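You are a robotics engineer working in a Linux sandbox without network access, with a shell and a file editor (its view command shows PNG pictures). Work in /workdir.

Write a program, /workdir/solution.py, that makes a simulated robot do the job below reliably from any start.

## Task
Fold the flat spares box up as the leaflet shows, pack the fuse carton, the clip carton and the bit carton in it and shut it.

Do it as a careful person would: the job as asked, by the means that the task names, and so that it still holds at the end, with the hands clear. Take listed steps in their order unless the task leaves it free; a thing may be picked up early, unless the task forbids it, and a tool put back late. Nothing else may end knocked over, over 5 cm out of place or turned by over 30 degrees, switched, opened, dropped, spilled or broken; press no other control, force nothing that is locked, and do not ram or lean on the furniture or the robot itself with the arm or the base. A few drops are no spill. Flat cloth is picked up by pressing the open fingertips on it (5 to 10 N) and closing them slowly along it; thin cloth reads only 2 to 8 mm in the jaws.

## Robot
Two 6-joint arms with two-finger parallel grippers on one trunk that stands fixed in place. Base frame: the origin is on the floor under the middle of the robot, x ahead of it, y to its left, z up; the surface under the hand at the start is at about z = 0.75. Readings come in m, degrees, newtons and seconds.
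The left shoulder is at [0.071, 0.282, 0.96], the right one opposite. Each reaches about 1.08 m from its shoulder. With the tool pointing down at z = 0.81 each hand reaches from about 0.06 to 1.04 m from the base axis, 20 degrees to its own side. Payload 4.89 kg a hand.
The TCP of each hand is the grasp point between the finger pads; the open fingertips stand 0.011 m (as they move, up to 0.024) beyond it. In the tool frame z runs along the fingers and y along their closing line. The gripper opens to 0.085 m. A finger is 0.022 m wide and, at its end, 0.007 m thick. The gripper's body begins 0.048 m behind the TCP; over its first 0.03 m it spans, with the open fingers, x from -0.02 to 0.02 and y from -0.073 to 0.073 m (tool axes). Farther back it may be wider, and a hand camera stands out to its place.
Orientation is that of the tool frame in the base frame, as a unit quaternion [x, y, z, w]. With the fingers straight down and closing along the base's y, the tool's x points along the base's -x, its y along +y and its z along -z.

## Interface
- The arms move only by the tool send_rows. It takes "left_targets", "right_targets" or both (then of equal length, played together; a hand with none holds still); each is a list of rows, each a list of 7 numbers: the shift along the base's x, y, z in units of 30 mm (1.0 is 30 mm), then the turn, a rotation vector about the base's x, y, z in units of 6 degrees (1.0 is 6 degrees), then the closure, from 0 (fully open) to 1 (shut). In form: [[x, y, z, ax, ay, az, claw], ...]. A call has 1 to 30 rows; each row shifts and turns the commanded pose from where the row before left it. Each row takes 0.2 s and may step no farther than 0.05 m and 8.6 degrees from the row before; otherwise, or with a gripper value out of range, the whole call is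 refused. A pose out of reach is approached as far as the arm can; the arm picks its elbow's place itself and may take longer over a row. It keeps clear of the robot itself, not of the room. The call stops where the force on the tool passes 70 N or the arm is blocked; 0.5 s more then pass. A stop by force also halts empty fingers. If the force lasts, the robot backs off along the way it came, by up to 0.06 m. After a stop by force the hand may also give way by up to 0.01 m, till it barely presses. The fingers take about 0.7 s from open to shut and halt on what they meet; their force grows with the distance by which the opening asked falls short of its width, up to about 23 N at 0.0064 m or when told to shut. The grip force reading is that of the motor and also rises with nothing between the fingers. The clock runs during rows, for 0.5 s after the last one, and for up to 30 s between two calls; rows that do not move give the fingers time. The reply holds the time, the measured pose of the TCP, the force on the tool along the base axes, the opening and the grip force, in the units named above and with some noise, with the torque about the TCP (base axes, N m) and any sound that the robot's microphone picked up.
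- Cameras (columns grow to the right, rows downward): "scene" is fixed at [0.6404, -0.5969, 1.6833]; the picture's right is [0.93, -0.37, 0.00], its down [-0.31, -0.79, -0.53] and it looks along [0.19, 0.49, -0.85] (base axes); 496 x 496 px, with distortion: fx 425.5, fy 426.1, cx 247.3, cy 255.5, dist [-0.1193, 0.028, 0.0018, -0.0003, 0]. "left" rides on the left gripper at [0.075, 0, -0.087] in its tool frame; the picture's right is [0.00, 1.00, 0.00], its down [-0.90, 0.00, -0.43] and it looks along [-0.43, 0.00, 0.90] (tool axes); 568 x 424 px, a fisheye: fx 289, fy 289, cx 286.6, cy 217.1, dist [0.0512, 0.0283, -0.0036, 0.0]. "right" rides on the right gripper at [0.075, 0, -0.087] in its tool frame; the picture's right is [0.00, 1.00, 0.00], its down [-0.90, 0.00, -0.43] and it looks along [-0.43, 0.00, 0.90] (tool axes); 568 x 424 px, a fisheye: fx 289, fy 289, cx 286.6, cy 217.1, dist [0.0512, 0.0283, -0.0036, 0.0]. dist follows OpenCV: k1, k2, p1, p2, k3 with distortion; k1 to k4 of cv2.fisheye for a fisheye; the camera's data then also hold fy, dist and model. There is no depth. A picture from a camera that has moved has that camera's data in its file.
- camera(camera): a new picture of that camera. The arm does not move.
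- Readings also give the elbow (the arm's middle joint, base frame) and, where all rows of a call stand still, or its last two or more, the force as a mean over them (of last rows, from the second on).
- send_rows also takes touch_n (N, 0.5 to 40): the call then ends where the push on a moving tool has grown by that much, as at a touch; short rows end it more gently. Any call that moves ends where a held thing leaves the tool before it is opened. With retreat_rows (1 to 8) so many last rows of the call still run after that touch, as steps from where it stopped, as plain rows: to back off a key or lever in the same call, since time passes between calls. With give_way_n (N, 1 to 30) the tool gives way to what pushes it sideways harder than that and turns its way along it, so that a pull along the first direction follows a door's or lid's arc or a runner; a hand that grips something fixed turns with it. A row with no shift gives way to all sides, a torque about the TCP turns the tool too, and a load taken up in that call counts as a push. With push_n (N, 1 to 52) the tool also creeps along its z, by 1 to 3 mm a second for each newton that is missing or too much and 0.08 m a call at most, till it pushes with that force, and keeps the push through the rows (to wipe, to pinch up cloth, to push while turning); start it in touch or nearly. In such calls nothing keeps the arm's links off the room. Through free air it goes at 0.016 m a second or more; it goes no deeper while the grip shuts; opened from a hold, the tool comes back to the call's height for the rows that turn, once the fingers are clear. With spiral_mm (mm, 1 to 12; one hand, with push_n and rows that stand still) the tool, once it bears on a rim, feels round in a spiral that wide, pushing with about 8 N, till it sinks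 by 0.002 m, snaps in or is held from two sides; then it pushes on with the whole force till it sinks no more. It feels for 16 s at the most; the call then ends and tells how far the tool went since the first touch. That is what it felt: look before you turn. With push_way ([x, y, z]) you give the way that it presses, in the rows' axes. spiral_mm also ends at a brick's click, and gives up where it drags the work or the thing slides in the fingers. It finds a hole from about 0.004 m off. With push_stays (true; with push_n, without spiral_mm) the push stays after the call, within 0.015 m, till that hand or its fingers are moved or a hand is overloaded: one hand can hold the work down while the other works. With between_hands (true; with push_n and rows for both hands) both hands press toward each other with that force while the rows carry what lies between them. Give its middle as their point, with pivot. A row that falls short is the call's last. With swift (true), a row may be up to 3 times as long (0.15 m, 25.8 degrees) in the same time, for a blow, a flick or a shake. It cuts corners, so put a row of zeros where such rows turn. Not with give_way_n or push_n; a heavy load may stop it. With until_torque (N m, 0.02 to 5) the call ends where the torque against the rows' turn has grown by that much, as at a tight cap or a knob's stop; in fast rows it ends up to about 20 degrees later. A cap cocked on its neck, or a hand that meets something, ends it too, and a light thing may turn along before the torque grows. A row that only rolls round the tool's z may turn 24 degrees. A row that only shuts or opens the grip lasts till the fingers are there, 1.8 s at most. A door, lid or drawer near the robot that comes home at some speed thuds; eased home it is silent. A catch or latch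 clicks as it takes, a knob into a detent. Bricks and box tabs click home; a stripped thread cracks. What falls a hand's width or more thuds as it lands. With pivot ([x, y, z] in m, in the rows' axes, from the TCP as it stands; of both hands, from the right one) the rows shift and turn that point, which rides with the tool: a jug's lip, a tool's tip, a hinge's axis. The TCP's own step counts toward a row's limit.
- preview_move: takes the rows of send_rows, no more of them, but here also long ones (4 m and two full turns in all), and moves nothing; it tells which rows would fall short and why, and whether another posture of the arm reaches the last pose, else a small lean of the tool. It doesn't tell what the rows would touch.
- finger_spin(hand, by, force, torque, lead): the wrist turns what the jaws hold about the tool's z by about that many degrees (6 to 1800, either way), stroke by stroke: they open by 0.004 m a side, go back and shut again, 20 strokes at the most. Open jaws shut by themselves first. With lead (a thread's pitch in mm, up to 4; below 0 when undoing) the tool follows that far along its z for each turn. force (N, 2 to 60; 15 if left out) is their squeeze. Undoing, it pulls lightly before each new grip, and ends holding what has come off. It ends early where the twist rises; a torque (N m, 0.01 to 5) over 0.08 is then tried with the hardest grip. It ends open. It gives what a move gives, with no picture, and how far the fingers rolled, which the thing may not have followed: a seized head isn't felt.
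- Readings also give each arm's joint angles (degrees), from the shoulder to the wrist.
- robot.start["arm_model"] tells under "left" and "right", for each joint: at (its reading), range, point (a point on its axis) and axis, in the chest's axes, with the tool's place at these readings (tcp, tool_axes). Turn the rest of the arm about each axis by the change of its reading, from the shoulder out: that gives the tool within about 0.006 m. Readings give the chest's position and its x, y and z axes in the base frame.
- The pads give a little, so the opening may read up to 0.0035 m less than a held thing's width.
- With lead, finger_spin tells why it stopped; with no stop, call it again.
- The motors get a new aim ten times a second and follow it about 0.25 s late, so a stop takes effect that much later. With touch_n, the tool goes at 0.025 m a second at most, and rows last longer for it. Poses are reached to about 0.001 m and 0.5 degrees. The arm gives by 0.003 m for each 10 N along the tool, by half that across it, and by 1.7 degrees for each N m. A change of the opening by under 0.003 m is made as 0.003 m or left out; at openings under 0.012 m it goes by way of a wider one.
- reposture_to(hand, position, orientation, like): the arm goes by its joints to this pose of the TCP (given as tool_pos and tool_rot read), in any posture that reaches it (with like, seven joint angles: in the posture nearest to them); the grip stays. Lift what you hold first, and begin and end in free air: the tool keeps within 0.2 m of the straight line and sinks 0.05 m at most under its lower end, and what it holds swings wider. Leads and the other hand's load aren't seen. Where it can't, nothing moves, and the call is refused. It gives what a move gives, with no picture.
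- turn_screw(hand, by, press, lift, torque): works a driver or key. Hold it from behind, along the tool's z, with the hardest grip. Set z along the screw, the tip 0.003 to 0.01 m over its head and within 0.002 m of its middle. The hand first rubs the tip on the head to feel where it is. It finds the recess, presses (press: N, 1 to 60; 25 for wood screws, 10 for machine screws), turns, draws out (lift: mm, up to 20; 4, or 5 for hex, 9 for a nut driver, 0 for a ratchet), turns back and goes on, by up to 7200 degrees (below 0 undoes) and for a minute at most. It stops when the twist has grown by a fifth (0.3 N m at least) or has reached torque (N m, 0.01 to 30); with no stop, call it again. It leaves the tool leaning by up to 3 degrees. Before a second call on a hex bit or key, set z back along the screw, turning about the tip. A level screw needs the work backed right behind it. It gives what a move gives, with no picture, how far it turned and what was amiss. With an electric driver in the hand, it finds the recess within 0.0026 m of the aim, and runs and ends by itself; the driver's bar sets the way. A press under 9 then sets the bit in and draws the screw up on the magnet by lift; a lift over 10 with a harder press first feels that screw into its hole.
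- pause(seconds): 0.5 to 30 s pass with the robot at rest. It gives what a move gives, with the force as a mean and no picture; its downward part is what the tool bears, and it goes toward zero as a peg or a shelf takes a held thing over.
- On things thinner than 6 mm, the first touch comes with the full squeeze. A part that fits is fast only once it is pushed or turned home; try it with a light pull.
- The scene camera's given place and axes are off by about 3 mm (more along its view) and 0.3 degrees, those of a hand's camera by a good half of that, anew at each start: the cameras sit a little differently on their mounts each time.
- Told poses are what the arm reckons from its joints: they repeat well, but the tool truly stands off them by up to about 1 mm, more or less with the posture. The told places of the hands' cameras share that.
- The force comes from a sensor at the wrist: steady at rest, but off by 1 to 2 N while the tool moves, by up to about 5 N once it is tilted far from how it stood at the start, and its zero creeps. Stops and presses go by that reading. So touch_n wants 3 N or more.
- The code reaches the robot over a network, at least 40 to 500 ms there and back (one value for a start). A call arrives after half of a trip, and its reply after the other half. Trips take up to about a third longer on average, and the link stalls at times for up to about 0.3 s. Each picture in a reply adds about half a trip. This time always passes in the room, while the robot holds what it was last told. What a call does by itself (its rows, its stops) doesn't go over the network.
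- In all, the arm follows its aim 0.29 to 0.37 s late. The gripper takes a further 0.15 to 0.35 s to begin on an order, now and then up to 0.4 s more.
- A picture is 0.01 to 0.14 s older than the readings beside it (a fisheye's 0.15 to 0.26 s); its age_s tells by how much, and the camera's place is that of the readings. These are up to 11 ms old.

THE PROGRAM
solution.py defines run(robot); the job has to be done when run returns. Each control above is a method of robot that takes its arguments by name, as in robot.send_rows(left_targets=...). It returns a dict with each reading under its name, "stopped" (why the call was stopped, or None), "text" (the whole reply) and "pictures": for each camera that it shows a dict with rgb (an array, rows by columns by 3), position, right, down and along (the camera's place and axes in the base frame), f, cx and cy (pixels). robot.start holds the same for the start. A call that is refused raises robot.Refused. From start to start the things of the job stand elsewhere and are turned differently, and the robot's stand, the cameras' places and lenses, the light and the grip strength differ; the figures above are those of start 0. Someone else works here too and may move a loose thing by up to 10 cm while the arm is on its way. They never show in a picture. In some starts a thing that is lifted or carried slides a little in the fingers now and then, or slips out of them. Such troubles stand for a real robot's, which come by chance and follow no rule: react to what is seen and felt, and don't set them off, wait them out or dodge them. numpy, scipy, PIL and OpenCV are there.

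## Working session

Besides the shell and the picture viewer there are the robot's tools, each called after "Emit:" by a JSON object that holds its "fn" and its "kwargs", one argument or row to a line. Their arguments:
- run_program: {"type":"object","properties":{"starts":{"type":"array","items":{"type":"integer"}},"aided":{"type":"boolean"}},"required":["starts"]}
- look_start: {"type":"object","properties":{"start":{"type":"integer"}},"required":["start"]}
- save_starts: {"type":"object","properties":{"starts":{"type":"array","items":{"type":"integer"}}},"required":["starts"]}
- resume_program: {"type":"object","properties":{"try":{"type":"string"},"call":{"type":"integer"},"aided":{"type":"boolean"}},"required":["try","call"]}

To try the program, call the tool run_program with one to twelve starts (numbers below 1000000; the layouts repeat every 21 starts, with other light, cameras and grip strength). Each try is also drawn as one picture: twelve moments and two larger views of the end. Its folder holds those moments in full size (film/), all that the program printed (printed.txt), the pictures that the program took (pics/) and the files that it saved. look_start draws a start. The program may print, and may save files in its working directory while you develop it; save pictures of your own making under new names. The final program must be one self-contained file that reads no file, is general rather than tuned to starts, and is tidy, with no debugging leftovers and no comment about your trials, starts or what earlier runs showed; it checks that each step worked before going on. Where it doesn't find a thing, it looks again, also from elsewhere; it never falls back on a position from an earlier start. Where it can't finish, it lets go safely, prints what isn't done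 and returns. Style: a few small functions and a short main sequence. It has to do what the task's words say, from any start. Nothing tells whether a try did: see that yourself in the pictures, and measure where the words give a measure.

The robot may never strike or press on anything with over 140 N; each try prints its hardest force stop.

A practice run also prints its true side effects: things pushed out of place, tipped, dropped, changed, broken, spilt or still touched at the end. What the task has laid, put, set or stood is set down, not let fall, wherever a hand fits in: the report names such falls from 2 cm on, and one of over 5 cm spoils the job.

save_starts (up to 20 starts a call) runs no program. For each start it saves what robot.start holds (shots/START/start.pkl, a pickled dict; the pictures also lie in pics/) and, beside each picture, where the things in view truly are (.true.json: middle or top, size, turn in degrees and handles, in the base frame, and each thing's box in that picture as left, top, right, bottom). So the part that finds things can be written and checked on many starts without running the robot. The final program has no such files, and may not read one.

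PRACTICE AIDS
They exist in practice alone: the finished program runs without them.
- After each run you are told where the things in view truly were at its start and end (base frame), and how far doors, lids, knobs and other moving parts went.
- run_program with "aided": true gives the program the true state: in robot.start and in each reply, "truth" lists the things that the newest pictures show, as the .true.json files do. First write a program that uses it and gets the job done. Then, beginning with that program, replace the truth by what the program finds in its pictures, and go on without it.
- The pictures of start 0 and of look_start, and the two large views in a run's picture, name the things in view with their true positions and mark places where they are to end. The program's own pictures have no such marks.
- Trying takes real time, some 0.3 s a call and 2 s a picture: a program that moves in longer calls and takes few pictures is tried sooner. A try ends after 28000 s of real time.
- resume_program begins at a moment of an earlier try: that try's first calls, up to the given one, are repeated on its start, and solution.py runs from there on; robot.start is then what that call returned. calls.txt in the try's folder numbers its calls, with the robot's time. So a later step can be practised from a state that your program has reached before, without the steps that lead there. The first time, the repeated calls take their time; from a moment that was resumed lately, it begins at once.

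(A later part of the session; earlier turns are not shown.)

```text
truly, parts that move: flat spares box left front ear turns from 90 (shut) to 0 (open) degrees: -0 at the start, -68.3 to 147.3 on the way, 89.6 at the end; flat spares box left lid wing turns from 90 (shut) to 0 (open) degrees: 0 at the start, 0 to 165.6 on the way, 97.5 at the end; flat spares box wall top turns from 90 (shut) to 0 (open) degrees: -0 at the start, -0 to 97.7 on the way, 81.5 at the end; flat spares box inner wall turns from 90 (shut) to 0 (open) degrees: -0 at the start, -0 to 109.5 on the way, 97.5 at the end; flat spares box front wall turns from 90 (shut) to 0 (open) degrees: -0 at the start, -1.3 to 90.5 on the way, 89.5 at the end; flat spares box left side turns from 90 (shut) to 0 (open) degrees: 0 at the start, 0 to 157.7 on the way, 89.9 at the end; flat spares box lid flap turns from 90 (shut) to 0 (open) degrees: 0 at the start, 0 to 106.7 on the way, 87.1 at the end; flat spares box lid turns from 90 (shut) to 0 (open) degrees: 0 at the start, -1.2 to 92.5 on the way, 92.5 at the end
feel: true-seen 1.9 true-felt 1.2
Trying to pack the bit carton: the bit carton is not in the fingers.
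seen err mean [0.9 1.  0.3] max [3.6 1.8 0.6]
231 shut    box(0,-1,0,h180,t0) L=90 R=90 lf=90 rf=90 lb=89 rb=89 T=82 lid=92 lw=98 rw=96 fl=87

start 16: the program ran to its end; ended at 636 s after 228 calls; force stops 0; side effects: none; picture: runs/043_start16/film.png
truly, at the start (base frame, m): flat spares box middle [0.679, -0.065, 0.751], turned -42.0 degrees; fuse carton middle [0.792, 0.296, 0.769], turned 62.0 degrees; flat spares box inside top [0.68, -0.064, 0.753], turned -42.0 degrees; clip carton middle [0.717, 0.329, 0.769], turned 66.0 degrees; bit carton middle [0.642, 0.362, 0.768], turned 70.0 degrees; spares board middle [0.717, 0.329, 0.754], turned 66.0 degrees; steel parts dish middle [0.68, 0.64, 0.762], turned -90.0 degrees; flat spares box front wall middle [0.604, -0.148, 0.751], turned to -0.0 degrees (shut 90.0, open 0.0); flat spares box wall top middle [0.586, -0.168, 0.751], turned to -0.0 degrees (shut 90.0, open 0.0); flat spares box inner wall middle [0.567, -0.189, 0.751], turned to -0.0 degrees (shut 90.0, open 0.0); flat spares box right front ear middle [0.686, -0.223, 0.751], turned to -0.0 degrees (shut 90.0, open 0.0); flat spares box left front ear middle [0.521, -0.074, 0.751], turned to -0.0 degrees (shut 90.0, open 0.0); flat spares box right side middle [0.761, -0.14, 0.751], turned to 0.0 degrees (shut 90.0, open 0.0); flat spares box left side middle [0.597, 0.009, 0.751], turned to 0.0 degrees (shut 90.0, open 0.0); flat spares box back wall middle [0.754, 0.017, 0.751], turned to -0.0 degrees (shut 90.0, open 0.0); flat spares box right back ear middle [0.836, -0.058, 0.751], turned to 0.0 degrees (shut 90.0, open 0.0)
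truly, at the end (base frame, m): flat spares box right lid wing middle [0.691, 0.002, 0.782], turned to 97.1 degrees (shut 90.0, open 0.0); flat spares box left lid wing middle [0.663, -0.155, 0.782], turned to 96.2 degrees (shut 90.0, open 0.0); flat spares box right side middle [0.696, 0.009, 0.776], turned to 89.9 degrees (shut 90.0, open 0.0); flat spares box left side middle [0.665, -0.162, 0.776], turned to 90.1 degrees (shut 90.0, open 0.0); flat spares box lid middle [0.674, -0.075, 0.801], turned to 92.2 degrees (shut 90.0, open 0.0); flat spares box wall top middle [0.763, -0.091, 0.801], turned to 81.8 degrees (shut 90.0, open 0.0); flat spares box inner wall middle [0.759, -0.091, 0.777], turned to 97.3 degrees (shut 90.0, open 0.0); flat spares box back wall middle [0.595, -0.061, 0.776], turned to 87.5 degrees (shut 90.0, open 0.0); flat spares box front wall middle [0.766, -0.092, 0.776], turned to 89.5 degrees (shut 90.0, open 0.0); big cross-head screwdriver middle [0.795, -0.475, 0.76], turned -72.0 degrees; spares board middle [0.717, 0.329, 0.754], turned 66.0 degrees; mains tester screwdriver middle [0.864, -0.469, 0.756], turned -61.0 degrees; tester flag label middle [0.855, -0.495, 0.754], turned to 4.0 degrees (shut 0.0, open 170.0); toolbox latch middle [0.941, -0.489, 0.81], turned to 160.0 degrees (shut 0.0, open 160.0); left tray link middle [1.058, -0.357, 0.851], turned to 120.0 degrees (shut 0.0, open 120.0)
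truly, parts that move: flat spares box front wall turns from 90 (shut) to 0 (open) degrees: -0 at the start, -1.3 to 90.5 on the way, 89.5 at the end; flat spares box wall top turns from 90 (shut) to 0 (open) degrees: -0 at the start, -0.1 to 97.8 on the way, 81.8 at the end; flat spares box inner wall turns from 90 (shut) to 0 (open) degrees: -0 at the start, -0 to 109.8 on the way, 97.3 at the end; flat spares box right front ear turns from 90 (shut) to 0 (open) degrees: -0 at the start, -68.3 to 146 on the way, 89.6 at the end; flat spares box left front ear turns from 90 (shut) to 0 (open) degrees: -0 at the start, -69.6 to 146.3 on the way, 89.6 at the end; flat spares box right side turns from 90 (shut) to 0 (open) degrees: 0 at the start, 0 to 157.7 on the way, 89.9 at the end; flat spares box left side turns from 90 (shut) to 0 (open) degrees: 0 at the start, 0 to 158.1 on the way, 90.1 at the end; flat spares box back wall turns from 90 (shut) to 0 (open) degrees: -0 at the start, -0.6 to 90.6 on the way, 87.5 at the end
feel: true-seen 2.2 true-felt 2.1
Trying to draw the tray near: the tray has not come along.
seen err mean [1.2 0.8 0.3] max [5.4 1.8 0.7]
228 shut    box(1,1,0,h-180,t0) L=90 R=90 lf=90 rf=90 lb=91 rb=91 T=82 lid=92 lw=96 rw=97 fl=87

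start 17: the program ran to its end; ended at 364 s after 172 calls; force stops 0; side effects: none; picture: runs/043_start17/film.png
truly, at the start (base frame, m): flat spares box middle [0.671, -0.169, 0.751], turned -71.0 degrees; fuse carton middle [0.64, 0.218, 0.769], turned -62.0 degrees; flat spares box inside top [0.673, -0.169, 0.753], turned -71.0 degrees; clip carton middle [0.709, 0.262, 0.769], turned -58.0 degrees; bit carton middle [0.778, 0.305, 0.768], turned -54.0 degrees; flat spares box front wall middle [0.566, -0.206, 0.751], turned to -0.0 degrees (shut 90.0, open 0.0); flat spares box wall top middle [0.539, -0.215, 0.751], turned to -0.0 degrees (shut 90.0, open 0.0); flat spares box inner wall middle [0.513, -0.224, 0.751], turned to -0.0 degrees (shut 90.0, open 0.0); flat spares box right front ear middle [0.601, -0.311, 0.751], turned to -0.0 degrees (shut 90.0, open 0.0); spares board middle [0.709, 0.262, 0.754], turned -58.0 degrees; flat spares box left front ear middle [0.529, -0.101, 0.751], turned to -0.0 degrees (shut 90.0, open 0.0); flat spares box right side middle [0.707, -0.275, 0.751], turned to -0.0 degrees (shut 90.0, open 0.0); flat spares box left side middle [0.635, -0.064, 0.751], turned to -0.0 degrees (shut 90.0, open 0.0); flat spares box back wall middle [0.776, -0.133, 0.751], turned to -0.0 degrees (shut 90.0, open 0.0); flat spares box right back ear middle [0.812, -0.238, 0.751], turned to 0.0 degrees (shut 90.0, open 0.0); flat spares box left back ear middle [0.74, -0.029, 0.751], turned to 0.0 degrees (shut 90.0, open 0.0)
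truly, at the end (base frame, m): flat spares box middle [0.535, -0.081, 0.751], turned -88.0 degrees; fuse carton middle [0.64, 0.218, 0.769], turned -62.0 degrees; flat spares box inside top [0.536, -0.081, 0.753], turned -88.0 degrees; clip carton middle [0.709, 0.262, 0.769], turned -58.0 degrees; bit carton middle [0.778, 0.305, 0.768], turned -54.0 degrees; flat spares box left side middle [0.532, 0.006, 0.776], turned to 90.0 degrees (shut 90.0, open 0.0); flat spares box right side middle [0.537, -0.167, 0.776], turned to 90.4 degrees (shut 90.0, open 0.0); flat spares box left back ear middle [0.615, -0.02, 0.776], turned to 92.7 degrees (shut 90.0, open 0.0); flat spares box right back ear middle [0.618, -0.137, 0.776], turned to 92.9 degrees (shut 90.0, open 0.0); flat spares box wall top middle [0.451, -0.083, 0.801], turned to 81.7 degrees (shut 90.0, open 0.0); flat spares box inner wall middle [0.455, -0.083, 0.777], turned to 97.4 degrees (shut 90.0, open 0.0); flat spares box front wall middle [0.448, -0.083, 0.776], turned to 89.5 degrees (shut 90.0, open 0.0); flat spares box back wall middle [0.646, -0.078, 0.752], turned to 0.0 degrees (shut 90.0, open 0.0); flat spares box left lid wing middle [0.752, 0.026, 0.752], turned to 0.2 degrees (shut 90.0, open 0.0); flat spares box right lid wing middle [0.758, -0.176, 0.752], turned to 0.0 degrees (shut 90.0, open 0.0); flat spares box lid middle [0.752, -0.075, 0.752], turned to -0.0 degrees (shut 90.0, open 0.0)
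truly, parts that move: flat spares box front wall turns from 90 (shut) to 0 (open) degrees: -0 at the start, -1.3 to 90.6 on the way, 89.5 at the end; flat spares box wall top turns from 90 (shut) to 0 (open) degrees: -0 at the start, -0 to 97.8 on the way, 81.7 at the end; flat spares box inner wall turns from 90 (shut) to 0 (open) degrees: -0 at the start, -0 to 99.6 on the way, 97.4 at the end; flat spares box right front ear turns from 90 (shut) to 0 (open) degrees: -0 at the start, -70.9 to 143.2 on the way, 89.6 at the end; flat spares box left front ear turns from 90 (shut) to 0 (open) degrees: -0 at the start, -64.9 to 147.4 on the way, 89.6 at the end; flat spares box right side turns from 90 (shut) to 0 (open) degrees: -0 at the start, -0 to 158.5 on the way, 90.4 at the end; flat spares box left side turns from 90 (shut) to 0 (open) degrees: -0 at the start, -0 to 156.7 on the way, 90 at the end; flat spares box back wall turns from 90 (shut) to 0 (open) degrees: -0 at the start, -1.6 to 0.5 on the way, 0 at the end
feel: true-seen 3.7 true-felt 2.4
Trying to fold and lock the front wall: the front wall has not locked.
Trying to fold and lock the front wall: the box is not to be seen.
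Trying to fold and lock the front wall: the box is not to be seen.
Trying to fold and lock the front wall: the box is not to be seen.
NOT DONE fold and lock the front wall
seen err mean [2.8 0.8 0.3] max [3.4 1.2 0.7]
172 shut    box(2,4,0,h-1,t0) L=90 R=90 lf=90 rf=90 lb=93 rb=93 F=90 T=82 I=97

start 24: the program ran to its end; ended at 598 s after 228 calls; force stops 0; side effects: none; picture: runs/043_start24/film.png
truly, at the start (base frame, m): flat spares box middle [0.793, -0.038, 0.751], turned 145.0 degrees; fuse carton middle [0.639, 0.306, 0.769], turned -113.0 degrees; flat spares box inside top [0.792, -0.039, 0.753], turned 145.0 degrees; clip carton middle [0.716, 0.279, 0.769], turned -109.0 degrees; bit carton middle [0.794, 0.252, 0.768], turned -105.0 degrees; flat spares box right lid wing middle [0.583, -0.159, 0.751], turned to 0.0 degrees (shut 90.0, open 0.0); flat spares box lid middle [0.667, -0.215, 0.751], turned to 0.0 degrees (shut 90.0, open 0.0); flat spares box lid flap middle [0.609, -0.298, 0.751], turned to -0.0 degrees (shut 90.0, open 0.0); flat spares box right back ear middle [0.638, -0.064, 0.751], turned to 0.0 degrees (shut 90.0, open 0.0); flat spares box back wall middle [0.728, -0.128, 0.751], turned to 0.0 degrees (shut 90.0, open 0.0); flat spares box left lid wing middle [0.748, -0.276, 0.751], turned to 0.0 degrees (shut 90.0, open 0.0); spares board middle [0.716, 0.279, 0.754], turned -109.0 degrees; flat spares box left back ear middle [0.819, -0.192, 0.751], turned to 0.0 degrees (shut 90.0, open 0.0); flat spares box right side middle [0.702, 0.027, 0.751], turned to -0.0 degrees (shut 90.0, open 0.0); steel parts dish middle [0.73, 0.59, 0.762], turned -90.0 degrees; flat spares box left side middle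 [0.884, -0.102, 0.751], turned to 0.0 degrees (shut 90.0, open 0.0)
truly, at the end (base frame, m): flat spares box left lid wing middle [0.664, -0.154, 0.781], turned to 96.1 degrees (shut 90.0, open 0.0); flat spares box right lid wing middle [0.695, 0.004, 0.781], turned to 94.0 degrees (shut 90.0, open 0.0); flat spares box left side middle [0.667, -0.161, 0.776], turned to 89.9 degrees (shut 90.0, open 0.0); flat spares box right side middle [0.7, 0.009, 0.776], turned to 90.1 degrees (shut 90.0, open 0.0); flat spares box lid middle [0.676, -0.075, 0.8], turned to 92.9 degrees (shut 90.0, open 0.0); flat spares box wall top middle [0.765, -0.092, 0.801], turned to 81.8 degrees (shut 90.0, open 0.0); flat spares box lid flap middle [0.757, -0.091, 0.779], turned to 86.8 degrees (shut 90.0, open 0.0); flat spares box inner wall middle [0.762, -0.091, 0.777], turned to 97.3 degrees (shut 90.0, open 0.0); flat spares box back wall middle [0.597, -0.059, 0.776], turned to 87.5 degrees (shut 90.0, open 0.0); flat spares box front wall middle [0.769, -0.093, 0.776], turned to 89.5 degrees (shut 90.0, open 0.0); spares board middle [0.716, 0.279, 0.754], turned -109.0 degrees; big cross-head screwdriver middle [0.845, -0.525, 0.76], turned -72.0 degrees
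truly, parts that move: flat spares box right lid wing turns from 90 (shut) to 0 (open) degrees: 0 at the start, 0 to 159.5 on the way, 94 at the end; flat spares box lid turns from 90 (shut) to 0 (open) degrees: 0 at the start, -1 to 92.9 on the way, 92.9 at the end; flat spares box lid flap turns from 90 (shut) to 0 (open) degrees: -0 at the start, -0 to 101 on the way, 86.8 at the end; flat spares box right back ear turns from 90 (shut) to 0 (open) degrees: 0 at the start, -70.3 to 157.4 on the way, 89.5 at the end; flat spares box back wall turns from 90 (shut) to 0 (open) degrees: 0 at the start, -1 to 90.5 on the way, 87.5 at the end; flat spares box left lid wing turns from 90 (shut) to 0 (open) degrees: 0 at the start, 0 to 163.2 on the way, 96.1 at the end; flat spares box left back ear turns from 90 (shut) to 0 (open) degrees: 0 at the start, -64 to 160.5 on the way, 89.4 at the end; flat spares box right side turns from 90 (shut) to 0 (open) degrees: -0 at the start, -0 to 158.3 on the way, 90.1 at the end
feel: true-seen 3.3 true-felt 1.0
seen err mean [2.1 1.1 0.3] max [4.  1.7 0.7]
228 shut    box(3,-0,0,h-180,t0) L=90 R=90 lf=90 rf=90 lb=89 rb=90 T=82 lid=93 lw=96 rw=94 fl=87

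start 30: the program ran to its end; ended at 363 s after 172 calls; force stops 0; side effects: none; picture: runs/043_start30/film.png
truly, at the start (base frame, m): flat spares box middle [0.776, -0.04, 0.751], turned -150.0 degrees; fuse carton middle [0.856, 0.242, 0.769], turned 60.0 degrees; flat spares box inside top [0.777, -0.042, 0.753], turned -150.0 degrees; clip carton middle [0.783, 0.278, 0.769], turned 64.0 degrees; bit carton middle [0.709, 0.314, 0.768], turned 68.0 degrees; flat spares box right side middle [0.68, -0.096, 0.751], turned to 0.0 degrees (shut 90.0, open 0.0); flat spares box right back ear middle [0.735, -0.192, 0.751], turned to 0.0 degrees (shut 90.0, open 0.0); flat spares box right front ear middle [0.624, 0.002, 0.751], turned to -0.0 degrees (shut 90.0, open 0.0); flat spares box right lid wing middle [0.799, -0.282, 0.751], turned to 0.0 degrees (shut 90.0, open 0.0); flat spares box back wall middle [0.832, -0.137, 0.751], turned to 0.0 degrees (shut 90.0, open 0.0); steel parts dish middle [0.78, 0.59, 0.762], turned -90.0 degrees; spares board middle [0.783, 0.278, 0.754], turned 64.0 degrees; flat spares box front wall middle [0.721, 0.056, 0.751], turned to -0.0 degrees (shut 90.0, open 0.0); flat spares box lid middle [0.885, -0.229, 0.751], turned to -0.0 degrees (shut 90.0, open 0.0); flat spares box wall top middle [0.707, 0.08, 0.751], turned to 0.0 degrees (shut 90.0, open 0.0); flat spares box inner wall middle [0.693, 0.104, 0.751], turned to 0.0 degrees (shut 90.0, open 0.0)
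truly, at the end (base frame, m): flat spares box middle [0.636, -0.084, 0.751], turned -89.0 degrees; fuse carton middle [0.856, 0.242, 0.769], turned 60.0 degrees; flat spares box inside top [0.638, -0.084, 0.753], turned -89.0 degrees; clip carton middle [0.783, 0.278, 0.769], turned 64.0 degrees; bit carton middle [0.709, 0.314, 0.768], turned 68.0 degrees; flat spares box left back ear middle [0.718, -0.024, 0.776], turned to 91.2 degrees (shut 90.0, open 0.0); flat spares box right back ear middle [0.719, -0.142, 0.776], turned to 91.4 degrees (shut 90.0, open 0.0); flat spares box back wall middle [0.747, -0.082, 0.752], turned to 0.0 degrees (shut 90.0, open 0.0); spares board middle [0.783, 0.278, 0.754], turned 64.0 degrees; flat spares box left side middle [0.635, 0.003, 0.776], turned to 90.0 degrees (shut 90.0, open 0.0); flat spares box lid middle [0.853, -0.081, 0.752], turned to -0.0 degrees (shut 90.0, open 0.0); flat spares box right side middle [0.637, -0.17, 0.776], turned to 90.5 degrees (shut 90.0, open 0.0); flat spares box left lid wing middle [0.855, 0.02, 0.752], turned to 0.1 degrees (shut 90.0, open 0.0); flat spares box wall top middle [0.553, -0.085, 0.801], turned to 81.1 degrees (shut 90.0, open 0.0); flat spares box right lid wing middle [0.858, -0.182, 0.752], turned to 0.0 degrees (shut 90.0, open 0.0); flat spares box inner wall middle [0.556, -0.085, 0.777], turned to 97.9 degrees (shut 90.0, open 0.0)
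truly, parts that move: flat spares box right side turns from 90 (shut) to 0 (open) degrees: 0 at the start, 0 to 158.3 on the way, 90.5 at the end; flat spares box right back ear turns from 90 (shut) to 0 (open) degrees: 0 at the start, -70.2 to 159.2 on the way, 91.4 at the end; flat spares box right front ear turns from 90 (shut) to 0 (open) degrees: -0 at the start, -70.2 to 143.4 on the way, 89.6 at the end; flat spares box right lid wing turns from 90 (shut) to 0 (open) degrees: 0 at the start, 0 to 0 on the way, 0 at the end; flat spares box back wall turns from 90 (shut) to 0 (open) degrees: 0 at the start, -0.9 to 0.1 on the way, 0 at the end; flat spares box front wall turns from 90 (shut) to 0 (open) degrees: -0 at the start, -1.3 to 90.6 on the way, 89.5 at the end; flat spares box lid turns from 90 (shut) to 0 (open) degrees: -0 at the start, -0.2 to 0.1 on the way, -0 at the end; flat spares box wall top turns from 90 (shut) to 0 (open) degrees: 0 at the start, -0.1 to 97.5 on the way, 81.1 at the end
feel: true-seen 2.7 true-felt 1.7
Trying to fold and lock the front wall: the front wall has not locked.
Trying to fold and lock the front wall: the box is not to be seen.
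Trying to fold and lock the front wall: the box is not to be seen.
Trying to fold and lock the front wall: the box is not to be seen.
NOT DONE fold and lock the front wall
seen err mean [1.4 1.2 0.1] max [2.7 1.6 0.3]
172 shut    box(219,-5,0,h127,t0) L=90 R=90 lb=91 rb=91 T=81 I=98

start 36: the program ran to its end; ended at 534 s after 217 calls; force stops 0; side effects: none; picture: runs/043_start36/film.png
truly, at the start (base frame, m): flat spares box middle [0.837, -0.13, 0.751], turned 25.0 degrees; fuse carton middle [0.878, 0.335, 0.769], turned 101.0 degrees; flat spares box inside top [0.836, -0.128, 0.753], turned 25.0 degrees; clip carton middle [0.799, 0.314, 0.769], turned 105.0 degrees; bit carton middle [0.719, 0.292, 0.768], turned 109.0 degrees; flat spares box left back ear middle [0.689, -0.077, 0.751], turned to 0.0 degrees (shut 90.0, open 0.0); flat spares box left side middle [0.736, -0.177, 0.751], turned to 0.0 degrees (shut 90.0, open 0.0); flat spares box left lid wing middle [0.651, 0.027, 0.751], turned to 0.0 degrees (shut 90.0, open 0.0); flat spares box lid flap middle [0.701, 0.159, 0.751], turned to 0.0 degrees (shut 90.0, open 0.0); spares board middle [0.799, 0.314, 0.754], turned 105.0 degrees; flat spares box left front ear middle [0.784, -0.279, 0.751], turned to -0.0 degrees (shut 90.0, open 0.0); flat spares box back wall middle [0.789, -0.029, 0.751], turned to -0.0 degrees (shut 90.0, open 0.0); flat spares box lid middle [0.744, 0.067, 0.751], turned to -0.0 degrees (shut 90.0, open 0.0)
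truly, at the end (base frame, m): flat spares box right lid wing middle [0.759, 0.003, 0.781], turned to 95.5 degrees (shut 90.0, open 0.0); flat spares box left lid wing middle [0.728, -0.155, 0.781], turned to 93.7 degrees (shut 90.0, open 0.0); flat spares box right side middle [0.764, 0.009, 0.776], turned to 90.1 degrees (shut 90.0, open 0.0); flat spares box left side middle [0.731, -0.161, 0.776], turned to 90.1 degrees (shut 90.0, open 0.0); flat spares box lid middle [0.74, -0.075, 0.8], turned to 92.7 degrees (shut 90.0, open 0.0); flat spares box wall top middle [0.829, -0.092, 0.801], turned to 81.6 degrees (shut 90.0, open 0.0); flat spares box left back ear middle [0.654, -0.119, 0.776], turned to 89.4 degrees (shut 90.0, open 0.0); flat spares box back wall middle [0.661, -0.06, 0.776], turned to 87.4 degrees (shut 90.0, open 0.0); flat spares box inner wall middle [0.826, -0.091, 0.777], turned to 97.5 degrees (shut 90.0, open 0.0); flat spares box front wall middle [0.833, -0.093, 0.776], turned to 89.5 degrees (shut 90.0, open 0.0); spares board middle [0.799, 0.314, 0.754], turned 105.0 degrees; big cross-head screwdriver middle [0.945, -0.475, 0.76], turned -72.0 degrees
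truly, parts that move: flat spares box left back ear turns from 90 (shut) to 0 (open) degrees: 0 at the start, -68 to 156.8 on the way, 89.4 at the end; flat spares box left side turns from 90 (shut) to 0 (open) degrees: 0 at the start, 0 to 157.7 on the way, 90.1 at the end; flat spares box left lid wing turns from 90 (shut) to 0 (open) degrees: 0 at the start, 0 to 159.7 on the way, 93.7 at the end; flat spares box lid flap turns from 90 (shut) to 0 (open) degrees: 0 at the start, 0 to 101.9 on the way, 87 at the end; flat spares box left front ear turns from 90 (shut) to 0 (open) degrees: -0 at the start, -68 to 145.4 on the way, 89.6 at the end; flat spares box back wall turns from 90 (shut) to 0 (open) degrees: -0 at the start, -1.8 to 90.5 on the way, 87.4 at the end; flat spares box lid turns from 90 (shut) to 0 (open) degrees: -0 at the start, -1.5 to 92.7 on the way, 92.7 at the end; flat spares box right lid wing turns from 90 (shut) to 0 (open) degrees: 0 at the start, 0 to 162.6 on the way, 95.5 at the end
feel: true-seen 3.6 true-felt 1.4
seen err mean [1.9 2.  0.2] max [3.2 3.3 0.8]
217 shut    box(1,3,0,h180,t0) L=90 R=90 lf=90 rf=90 lb=89 rb=89 T=82 lid=93 lw=94 rw=96 fl=87

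start 21: the program ran to its end; ended at 513 s after 215 calls; force stops 0; side effects: none; picture: runs/043_start21/film.png
truly, at the start (base frame, m): flat spares box middle [0.644, -0.203, 0.751], turned -26.0 degrees; fuse carton middle [0.633, 0.207, 0.769], turned -74.0 degrees; flat spares box inside top [0.644, -0.201, 0.753], turned -26.0 degrees; clip carton middle [0.71, 0.236, 0.769], turned -70.0 degrees; bit carton middle [0.787, 0.264, 0.768], turned -66.0 degrees; flat spares box left side middle [0.544, -0.154, 0.751], turned to 0.0 degrees (shut 90.0, open 0.0); flat spares box left front ear middle [0.494, -0.255, 0.751], turned to -0.0 degrees (shut 90.0, open 0.0); spares board middle [0.71, 0.236, 0.754], turned -70.0 degrees; flat spares box front wall middle [0.594, -0.303, 0.751], turned to -0.0 degrees (shut 90.0, open 0.0); flat spares box left back ear middle [0.593, -0.054, 0.751], turned to 0.0 degrees (shut 90.0, open 0.0); flat spares box wall top middle [0.582, -0.328, 0.751], turned to -0.0 degrees (shut 90.0, open 0.0); flat spares box left lid wing middle [0.651, 0.04, 0.751], turned to 0.0 degrees (shut 90.0, open 0.0); flat spares box inner wall middle [0.57, -0.352, 0.751], turned to -0.0 degrees (shut 90.0, open 0.0); flat spares box back wall middle [0.693, -0.103, 0.751], turned to -0.0 degrees (shut 90.0, open 0.0); flat spares box right side middle [0.743, -0.252, 0.751], turned to 0.0 degrees (shut 90.0, open 0.0); flat spares box right front ear middle [0.693, -0.353, 0.751], turned to -0.0 degrees (shut 90.0, open 0.0)
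truly, at the end (base frame, m): flat spares box left lid wing middle [0.663, -0.153, 0.782], turned to 97.3 degrees (shut 90.0, open 0.0); flat spares box right lid wing middle [0.692, 0.004, 0.782], turned to 96.7 degrees (shut 90.0, open 0.0); flat spares box left side middle [0.665, -0.16, 0.776], turned to 89.9 degrees (shut 90.0, open 0.0); flat spares box right side middle [0.697, 0.01, 0.776], turned to 90.1 degrees (shut 90.0, open 0.0); flat spares box lid middle [0.674, -0.074, 0.801], turned to 92.4 degrees (shut 90.0, open 0.0); flat spares box wall top middle [0.763, -0.091, 0.801], turned to 81.3 degrees (shut 90.0, open 0.0); flat spares box lid flap middle [0.755, -0.089, 0.781], turned to 87.2 degrees (shut 90.0, open 0.0); flat spares box inner wall middle [0.759, -0.09, 0.777], turned to 97.8 degrees (shut 90.0, open 0.0); flat spares box front wall middle [0.766, -0.091, 0.776], turned to 89.5 degrees (shut 90.0, open 0.0); flat spares box back wall middle [0.595, -0.059, 0.776], turned to 87.4 degrees (shut 90.0, open 0.0); spares board middle [0.71, 0.236, 0.754], turned -70.0 degrees; big cross-head screwdriver middle [0.795, -0.575, 0.76], turned -72.0 degrees
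truly, parts that move: flat spares box left side turns from 90 (shut) to 0 (open) degrees: 0 at the start, 0 to 157.8 on the way, 89.9 at the end; flat spares box left front ear turns from 90 (shut) to 0 (open) degrees: -0 at the start, -68.5 to 149.6 on the way, 89.6 at the end; flat spares box front wall turns from 90 (shut) to 0 (open) degrees: -0 at the start, -1.4 to 90.5 on the way, 89.5 at the end; flat spares box left back ear turns from 90 (shut) to 0 (open) degrees: 0 at the start, -68.5 to 157.5 on the way, 89.4 at the end; flat spares box wall top turns from 90 (shut) to 0 (open) degrees: -0 at the start, -0 to 97.9 on the way, 81.3 at the end; flat spares box left lid wing turns from 90 (shut) to 0 (open) degrees: 0 at the start, 0 to 165.6 on the way, 97.3 at the end; flat spares box inner wall turns from 90 (shut) to 0 (open) degrees: -0 at the start, -0 to 109.8 on the way, 97.8 at the end; flat spares box back wall turns from 90 (shut) to 0 (open) degrees: -0 at the start, -0.9 to 90.5 on the way, 87.4 at the end
feel: true-seen 0.2 true-felt 1.7
seen err mean [0.9 0.7 0.3] max [1.8 1.6 0.9]
215 shut    box(1,-1,0,h180,t0) L=90 R=90 lf=90 rf=90 lb=89 rb=89 T=81 lid=92 lw=97 rw=97 fl=87

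start 26: the program ran to its end; ended at 421 s after 177 calls; force stops 0; side effects: none; picture: runs/043_start26/film.png
truly, at the start (base frame, m): flat spares box middle [0.839, -0.285, 0.751], turned 16.0 degrees; fuse carton middle [0.757, 0.316, 0.769], turned 172.0 degrees; flat spares box inside top [0.838, -0.283, 0.753], turned 16.0 degrees; clip carton middle [0.752, 0.234, 0.769], turned 176.0 degrees; bit carton middle [0.747, 0.152, 0.768], turned -180.0 degrees; flat spares box left back ear middle [0.702, -0.208, 0.751], turned to 0.0 degrees (shut 90.0, open 0.0); flat spares box left side middle [0.732, -0.315, 0.751], turned to 0.0 degrees (shut 90.0, open 0.0); spares board middle [0.752, 0.234, 0.754], turned 176.0 degrees; flat spares box left lid wing middle [0.682, -0.099, 0.751], turned to 0.0 degrees (shut 90.0, open 0.0); flat spares box left front ear middle [0.762, -0.423, 0.751], turned to -0.0 degrees (shut 90.0, open 0.0); flat spares box back wall middle [0.809, -0.177, 0.751], turned to -0.0 degrees (shut 90.0, open 0.0); flat spares box lid middle [0.78, -0.075, 0.751], turned to -0.0 degrees (shut 90.0, open 0.0); flat spares box lid flap middle [0.753, 0.022, 0.751], turned to 0.0 degrees (shut 90.0, open 0.0); flat spares box front wall middle [0.869, -0.392, 0.751], turned to -0.0 degrees (shut 90.0, open 0.0); steel parts dish middle [0.78, 0.54, 0.762], turned -90.0 degrees; flat spares box wall top middle [0.876, -0.419, 0.751], turned to -0.0 degrees (shut 90.0, open 0.0)
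truly, at the end (base frame, m): flat spares box middle [0.697, -0.075, 0.752], turned 80.0 degrees; fuse carton middle [0.757, 0.316, 0.769], turned 172.0 degrees; flat spares box inside top [0.695, -0.075, 0.753], turned 80.0 degrees; clip carton middle [0.752, 0.234, 0.769], turned 176.0 degrees; bit carton middle [0.747, 0.152, 0.768], turned -180.0 degrees; spares board middle [0.752, 0.234, 0.754], turned 176.0 degrees; steel parts dish middle [0.78, 0.54, 0.762], turned -90.0 degrees; flat spares box right side middle [0.712, 0.01, 0.777], turned to 90.3 degrees (shut 90.0, open 0.0); small cross-head screw middle [0.97, 0.55, 0.787], turned to 1080.0 degrees (shut 0.0, open 1080.0); flat spares box left side middle [0.681, -0.16, 0.776], turned to 90.0 degrees (shut 90.0, open 0.0); flat spares box right back ear middle [0.625, -0.003, 0.776], turned to 89.6 degrees (shut 90.0, open 0.0); screw practice block middle [0.97, 0.55, 0.767], turned -90.0 degrees; flat spares box left back ear middle [0.604, -0.119, 0.776], turned to 89.8 degrees (shut 90.0, open 0.0); big cross-head screw middle [0.97, 0.6, 0.788], turned to 1080.0 degrees (shut 0.0, open 1080.0); flat spares box right lid wing middle [0.493, 0.042, 0.766], turned to 95.8 degrees (shut 90.0, open 0.0); flat spares box wall top middle [0.779, -0.09, 0.801], turned to 81.8 degrees (shut 90.0, open 0.0)
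truly, parts that move: flat spares box left back ear turns from 90 (shut) to 0 (open) degrees: 0 at the start, -67.8 to 158.5 on the way, 89.8 at the end; flat spares box left side turns from 90 (shut) to 0 (open) degrees: 0 at the start, 0 to 157.6 on the way, 90 at the end; flat spares box left lid wing turns from 90 (shut) to 0 (open) degrees: 0 at the start, 0 to 162.7 on the way, 95.6 at the end; flat spares box left front ear turns from 90 (shut) to 0 (open) degrees: -0 at the start, -67.9 to 148 on the way, 89.6 at the end; flat spares box back wall turns from 90 (shut) to 0 (open) degrees: -0 at the start, -1.5 to 0.1 on the way, -1.5 at the end; flat spares box lid turns from 90 (shut) to 0 (open) degrees: -0 at the start, -0.8 to 0.1 on the way, -0.8 at the end; flat spares box lid flap turns from 90 (shut) to 0 (open) degrees: 0 at the start, 0 to 104 on the way, 59.7 at the end; flat spares box front wall turns from 90 (shut) to 0 (open) degrees: -0 at the start, -1.3 to 90.6 on the way, 89.5 at the end
feel: true-seen 2.3 true-felt 3.0
Trying to pack the fuse carton: a pose is out of reach.
Trying to pack the fuse carton: a pose is out of reach.
Trying to pack the fuse carton: a pose is out of reach.
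Trying to pack the fuse carton: a pose is out of reach.
NOT DONE pack the fuse carton
seen err mean [0.7 0.6 0.3] max [1.2 1.2 1. ]
177 shut    box(1,-1,1,h180,t0) L=90 R=90 lf=90 rf=90 lb=90 rb=90

start 27: the program ran to its end; ended at 439 s after 167 calls; force stops 0; side effects: none; picture: runs/043_start27/film.png
truly, at the start (base frame, m): flat spares box middle [0.76, -0.192, 0.751], turned 27.0 degrees; fuse carton middle [0.78, 0.204, 0.769], turned -4.0 degrees; flat spares box inside top [0.759, -0.191, 0.753], turned 27.0 degrees; clip carton middle [0.78, 0.286, 0.769], turned 0.0 degrees; bit carton middle [0.779, 0.368, 0.768], turned 4.0 degrees; flat spares box left side middle [0.661, -0.243, 0.751], turned to 0.0 degrees (shut 90.0, open 0.0); flat spares box left front ear middle [0.713, -0.343, 0.751], turned to -0.0 degrees (shut 90.0, open 0.0); flat spares box front wall middle [0.811, -0.291, 0.751], turned to -0.0 degrees (shut 90.0, open 0.0); flat spares box left back ear middle [0.611, -0.144, 0.751], turned to 0.0 degrees (shut 90.0, open 0.0); flat spares box wall top middle [0.824, -0.316, 0.751], turned to -0.0 degrees (shut 90.0, open 0.0); flat spares box back wall middle [0.709, -0.093, 0.751], turned to -0.0 degrees (shut 90.0, open 0.0); flat spares box inner wall middle [0.836, -0.34, 0.751], turned to 0.0 degrees (shut 90.0, open 0.0); flat spares box right side middle [0.859, -0.141, 0.751], turned to 0.0 degrees (shut 90.0, open 0.0); flat spares box right front ear middle [0.91, -0.241, 0.751], turned to -0.0 degrees (shut 90.0, open 0.0); spares board middle [0.78, 0.286, 0.754], turned 0.0 degrees; flat spares box left lid wing middle [0.57, -0.042, 0.751], turned to 0.0 degrees (shut 90.0, open 0.0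)
truly, at the end (base frame, m): flat spares box middle [0.828, -0.062, 0.752], turned 90.0 degrees; fuse carton middle [0.78, 0.204, 0.769], turned -4.0 degrees; flat spares box inside top [0.827, -0.062, 0.753], turned 90.0 degrees; clip carton middle [0.78, 0.286, 0.769], turned 0.0 degrees; bit carton middle [0.779, 0.368, 0.768], turned 4.0 degrees; flat spares box right lid wing middle [0.608, 0.019, 0.77], turned to 96.2 degrees (shut 90.0, open 0.0); flat spares box left lid wing middle [0.607, -0.162, 0.752], turned to 0.4 degrees (shut 90.0, open 0.0); flat spares box left back ear middle [0.746, -0.121, 0.776], turned to 91.9 degrees (shut 90.0, open 0.0); flat spares box right back ear middle [0.746, -0.003, 0.776], turned to 90.9 degrees (shut 90.0, open 0.0); flat spares box lid middle [0.611, -0.061, 0.751], turned to 0.0 degrees (shut 90.0, open 0.0); flat spares box lid flap middle [0.52, -0.06, 0.769], turned to 62.1 degrees (shut 90.0, open 0.0); flat spares box back wall middle [0.717, -0.062, 0.752], turned to -0.0 degrees (shut 90.0, open 0.0); flat spares box left side middle [0.828, -0.149, 0.776], turned to 89.8 degrees (shut 90.0, open 0.0); flat spares box right side middle [0.829, 0.024, 0.776], turned to 90.0 degrees (shut 90.0, open 0.0); spares board middle [0.78, 0.286, 0.754], turned 0.0 degrees; flat spares box wall top middle [0.912, -0.063, 0.801], turned to 80.7 degrees (shut 90.0, open 0.0)
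truly, parts that move: flat spares box left side turns from 90 (shut) to 0 (open) degrees: 0 at the start, 0 to 150.5 on the way, 89.8 at the end; flat spares box left front ear turns from 90 (shut) to 0 (open) degrees: -0 at the start, -42.9 to 147.8 on the way, 89.6 at the end; flat spares box front wall turns from 90 (shut) to 0 (open) degrees: -0 at the start, -1.5 to 90.5 on the way, 89.5 at the end; flat spares box left back ear turns from 90 (shut) to 0 (open) degrees: 0 at the start, -42.9 to 160.4 on the way, 91.9 at the end; flat spares box wall top turns from 90 (shut) to 0 (open) degrees: -0 at the start, -0.1 to 97.3 on the way, 80.7 at the end; flat spares box back wall turns from 90 (shut) to 0 (open) degrees: -0 at the start, -1.9 to 0.6 on the way, -0 at the end; flat spares box inner wall turns from 90 (shut) to 0 (open) degrees: 0 at the start, 0 to 107.7 on the way, 98.4 at the end; flat spares box right side turns from 90 (shut) to 0 (open) degrees: 0 at the start, 0 to 157.9 on the way, 90 at the end
feel: true-seen 3.5 true-felt 1.7
Trying to fold the lid's flap: the flap still lies flat.
Trying to fold the lid's flap: the flap still lies flat.
Trying to fold the lid's flap: the flap still lies flat.
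Trying to fold the lid's flap: the flap still lies flat.
NOT DONE fold the lid's flap
seen err mean [1.3 2.8 0.3] max [5.  3.7 0.7]
167 shut    box(1,-2,1,h-180,t0) L=90 R=90 lf=90 lb=92 rb=91 rw=96 fl=62

start 35: the program ran to its end; ended at 523 s after 221 calls; force stops 0; side effects: none; picture: runs/043_start35/film.png
truly, at the start (base frame, m): flat spares box middle [0.727, -0.243, 0.751], turned 19.0 degrees; fuse carton middle [0.607, 0.162, 0.769], turned -103.0 degrees; flat spares box inside top [0.727, -0.242, 0.753], turned 19.0 degrees; clip carton middle [0.688, 0.149, 0.769], turned -99.0 degrees; bit carton middle [0.769, 0.136, 0.768], turned -95.0 degrees; flat spares box front wall middle [0.764, -0.348, 0.751], turned to -0.0 degrees (shut 90.0, open 0.0); spares board middle [0.688, 0.149, 0.754], turned -99.0 degrees; flat spares box wall top middle [0.773, -0.375, 0.751], turned to -0.0 degrees (shut 90.0, open 0.0); flat spares box left front ear middle [0.659, -0.386, 0.751], turned to -0.0 degrees (shut 90.0, open 0.0); flat spares box inner wall middle [0.782, -0.401, 0.751], turned to -0.0 degrees (shut 90.0, open 0.0); flat spares box left side middle [0.622, -0.279, 0.751], turned to 0.0 degrees (shut 90.0, open 0.0); flat spares box lid flap middle [0.623, 0.058, 0.751], turned to 0.0 degrees (shut 90.0, open 0.0); flat spares box right front ear middle [0.869, -0.313, 0.751], turned to -0.0 degrees (shut 90.0, open 0.0); flat spares box right side middle [0.832, -0.207, 0.751], turned to 0.0 degrees (shut 90.0, open 0.0); flat spares box back wall middle [0.691, -0.138, 0.751], turned to -0.0 degrees (shut 90.0, open 0.0); flat spares box left back ear middle [0.586, -0.175, 0.751], turned to 0.0 degrees (shut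 90.0, open 0.0)
truly, at the end (base frame, m): flat spares box right lid wing middle [0.693, 0.004, 0.781], turned to 95.2 degrees (shut 90.0, open 0.0); flat spares box left lid wing middle [0.665, -0.153, 0.781], turned to 96.5 degrees (shut 90.0, open 0.0); flat spares box left side middle [0.668, -0.16, 0.776], turned to 90.4 degrees (shut 90.0, open 0.0); flat spares box right side middle [0.698, 0.009, 0.776], turned to 90.4 degrees (shut 90.0, open 0.0); flat spares box lid middle [0.676, -0.074, 0.8], turned to 92.8 degrees (shut 90.0, open 0.0); flat spares box wall top middle [0.765, -0.09, 0.801], turned to 82.2 degrees (shut 90.0, open 0.0); spares board middle [0.688, 0.149, 0.754], turned -99.0 degrees; flat spares box inner wall middle [0.762, -0.09, 0.777], turned to 96.9 degrees (shut 90.0, open 0.0); flat spares box back wall middle [0.597, -0.06, 0.776], turned to 87.5 degrees (shut 90.0, open 0.0); flat spares box front wall middle [0.769, -0.091, 0.776], turned to 89.5 degrees (shut 90.0, open 0.0)
truly, parts that move: flat spares box front wall turns from 90 (shut) to 0 (open) degrees: -0 at the start, -1.3 to 90.6 on the way, 89.5 at the end; flat spares box wall top turns from 90 (shut) to 0 (open) degrees: -0 at the start, -0.1 to 97.8 on the way, 82.2 at the end; flat spares box left front ear turns from 90 (shut) to 0 (open) degrees: -0 at the start, -70.1 to 144 on the way, 89.6 at the end; flat spares box inner wall turns from 90 (shut) to 0 (open) degrees: -0 at the start, -0 to 109.3 on the way, 96.9 at the end; flat spares box left side turns from 90 (shut) to 0 (open) degrees: 0 at the start, 0 to 158.3 on the way, 90.4 at the end; flat spares box lid flap turns from 90 (shut) to 0 (open) degrees: 0 at the start, 0 to 100.3 on the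 way, 86.9 at the end; flat spares box right front ear turns from 90 (shut) to 0 (open) degrees: -0 at the start, -67 to 147.2 on the way, 89.6 at the end; flat spares box right side turns from 90 (shut) to 0 (open) degrees: 0 at the start, 0 to 157.4 on the way, 90.4 at the end
feel: true-seen 4.0 true-felt -0.7
seen err mean [2.5 0.9 0.3] max [3.8 1.7 0.7]
221 shut    box(2,1,0,h-180,t0) L=90 R=90 lf=90 rf=90 lb=90 rb=90 T=82 lid=93 lw=96 rw=95
```

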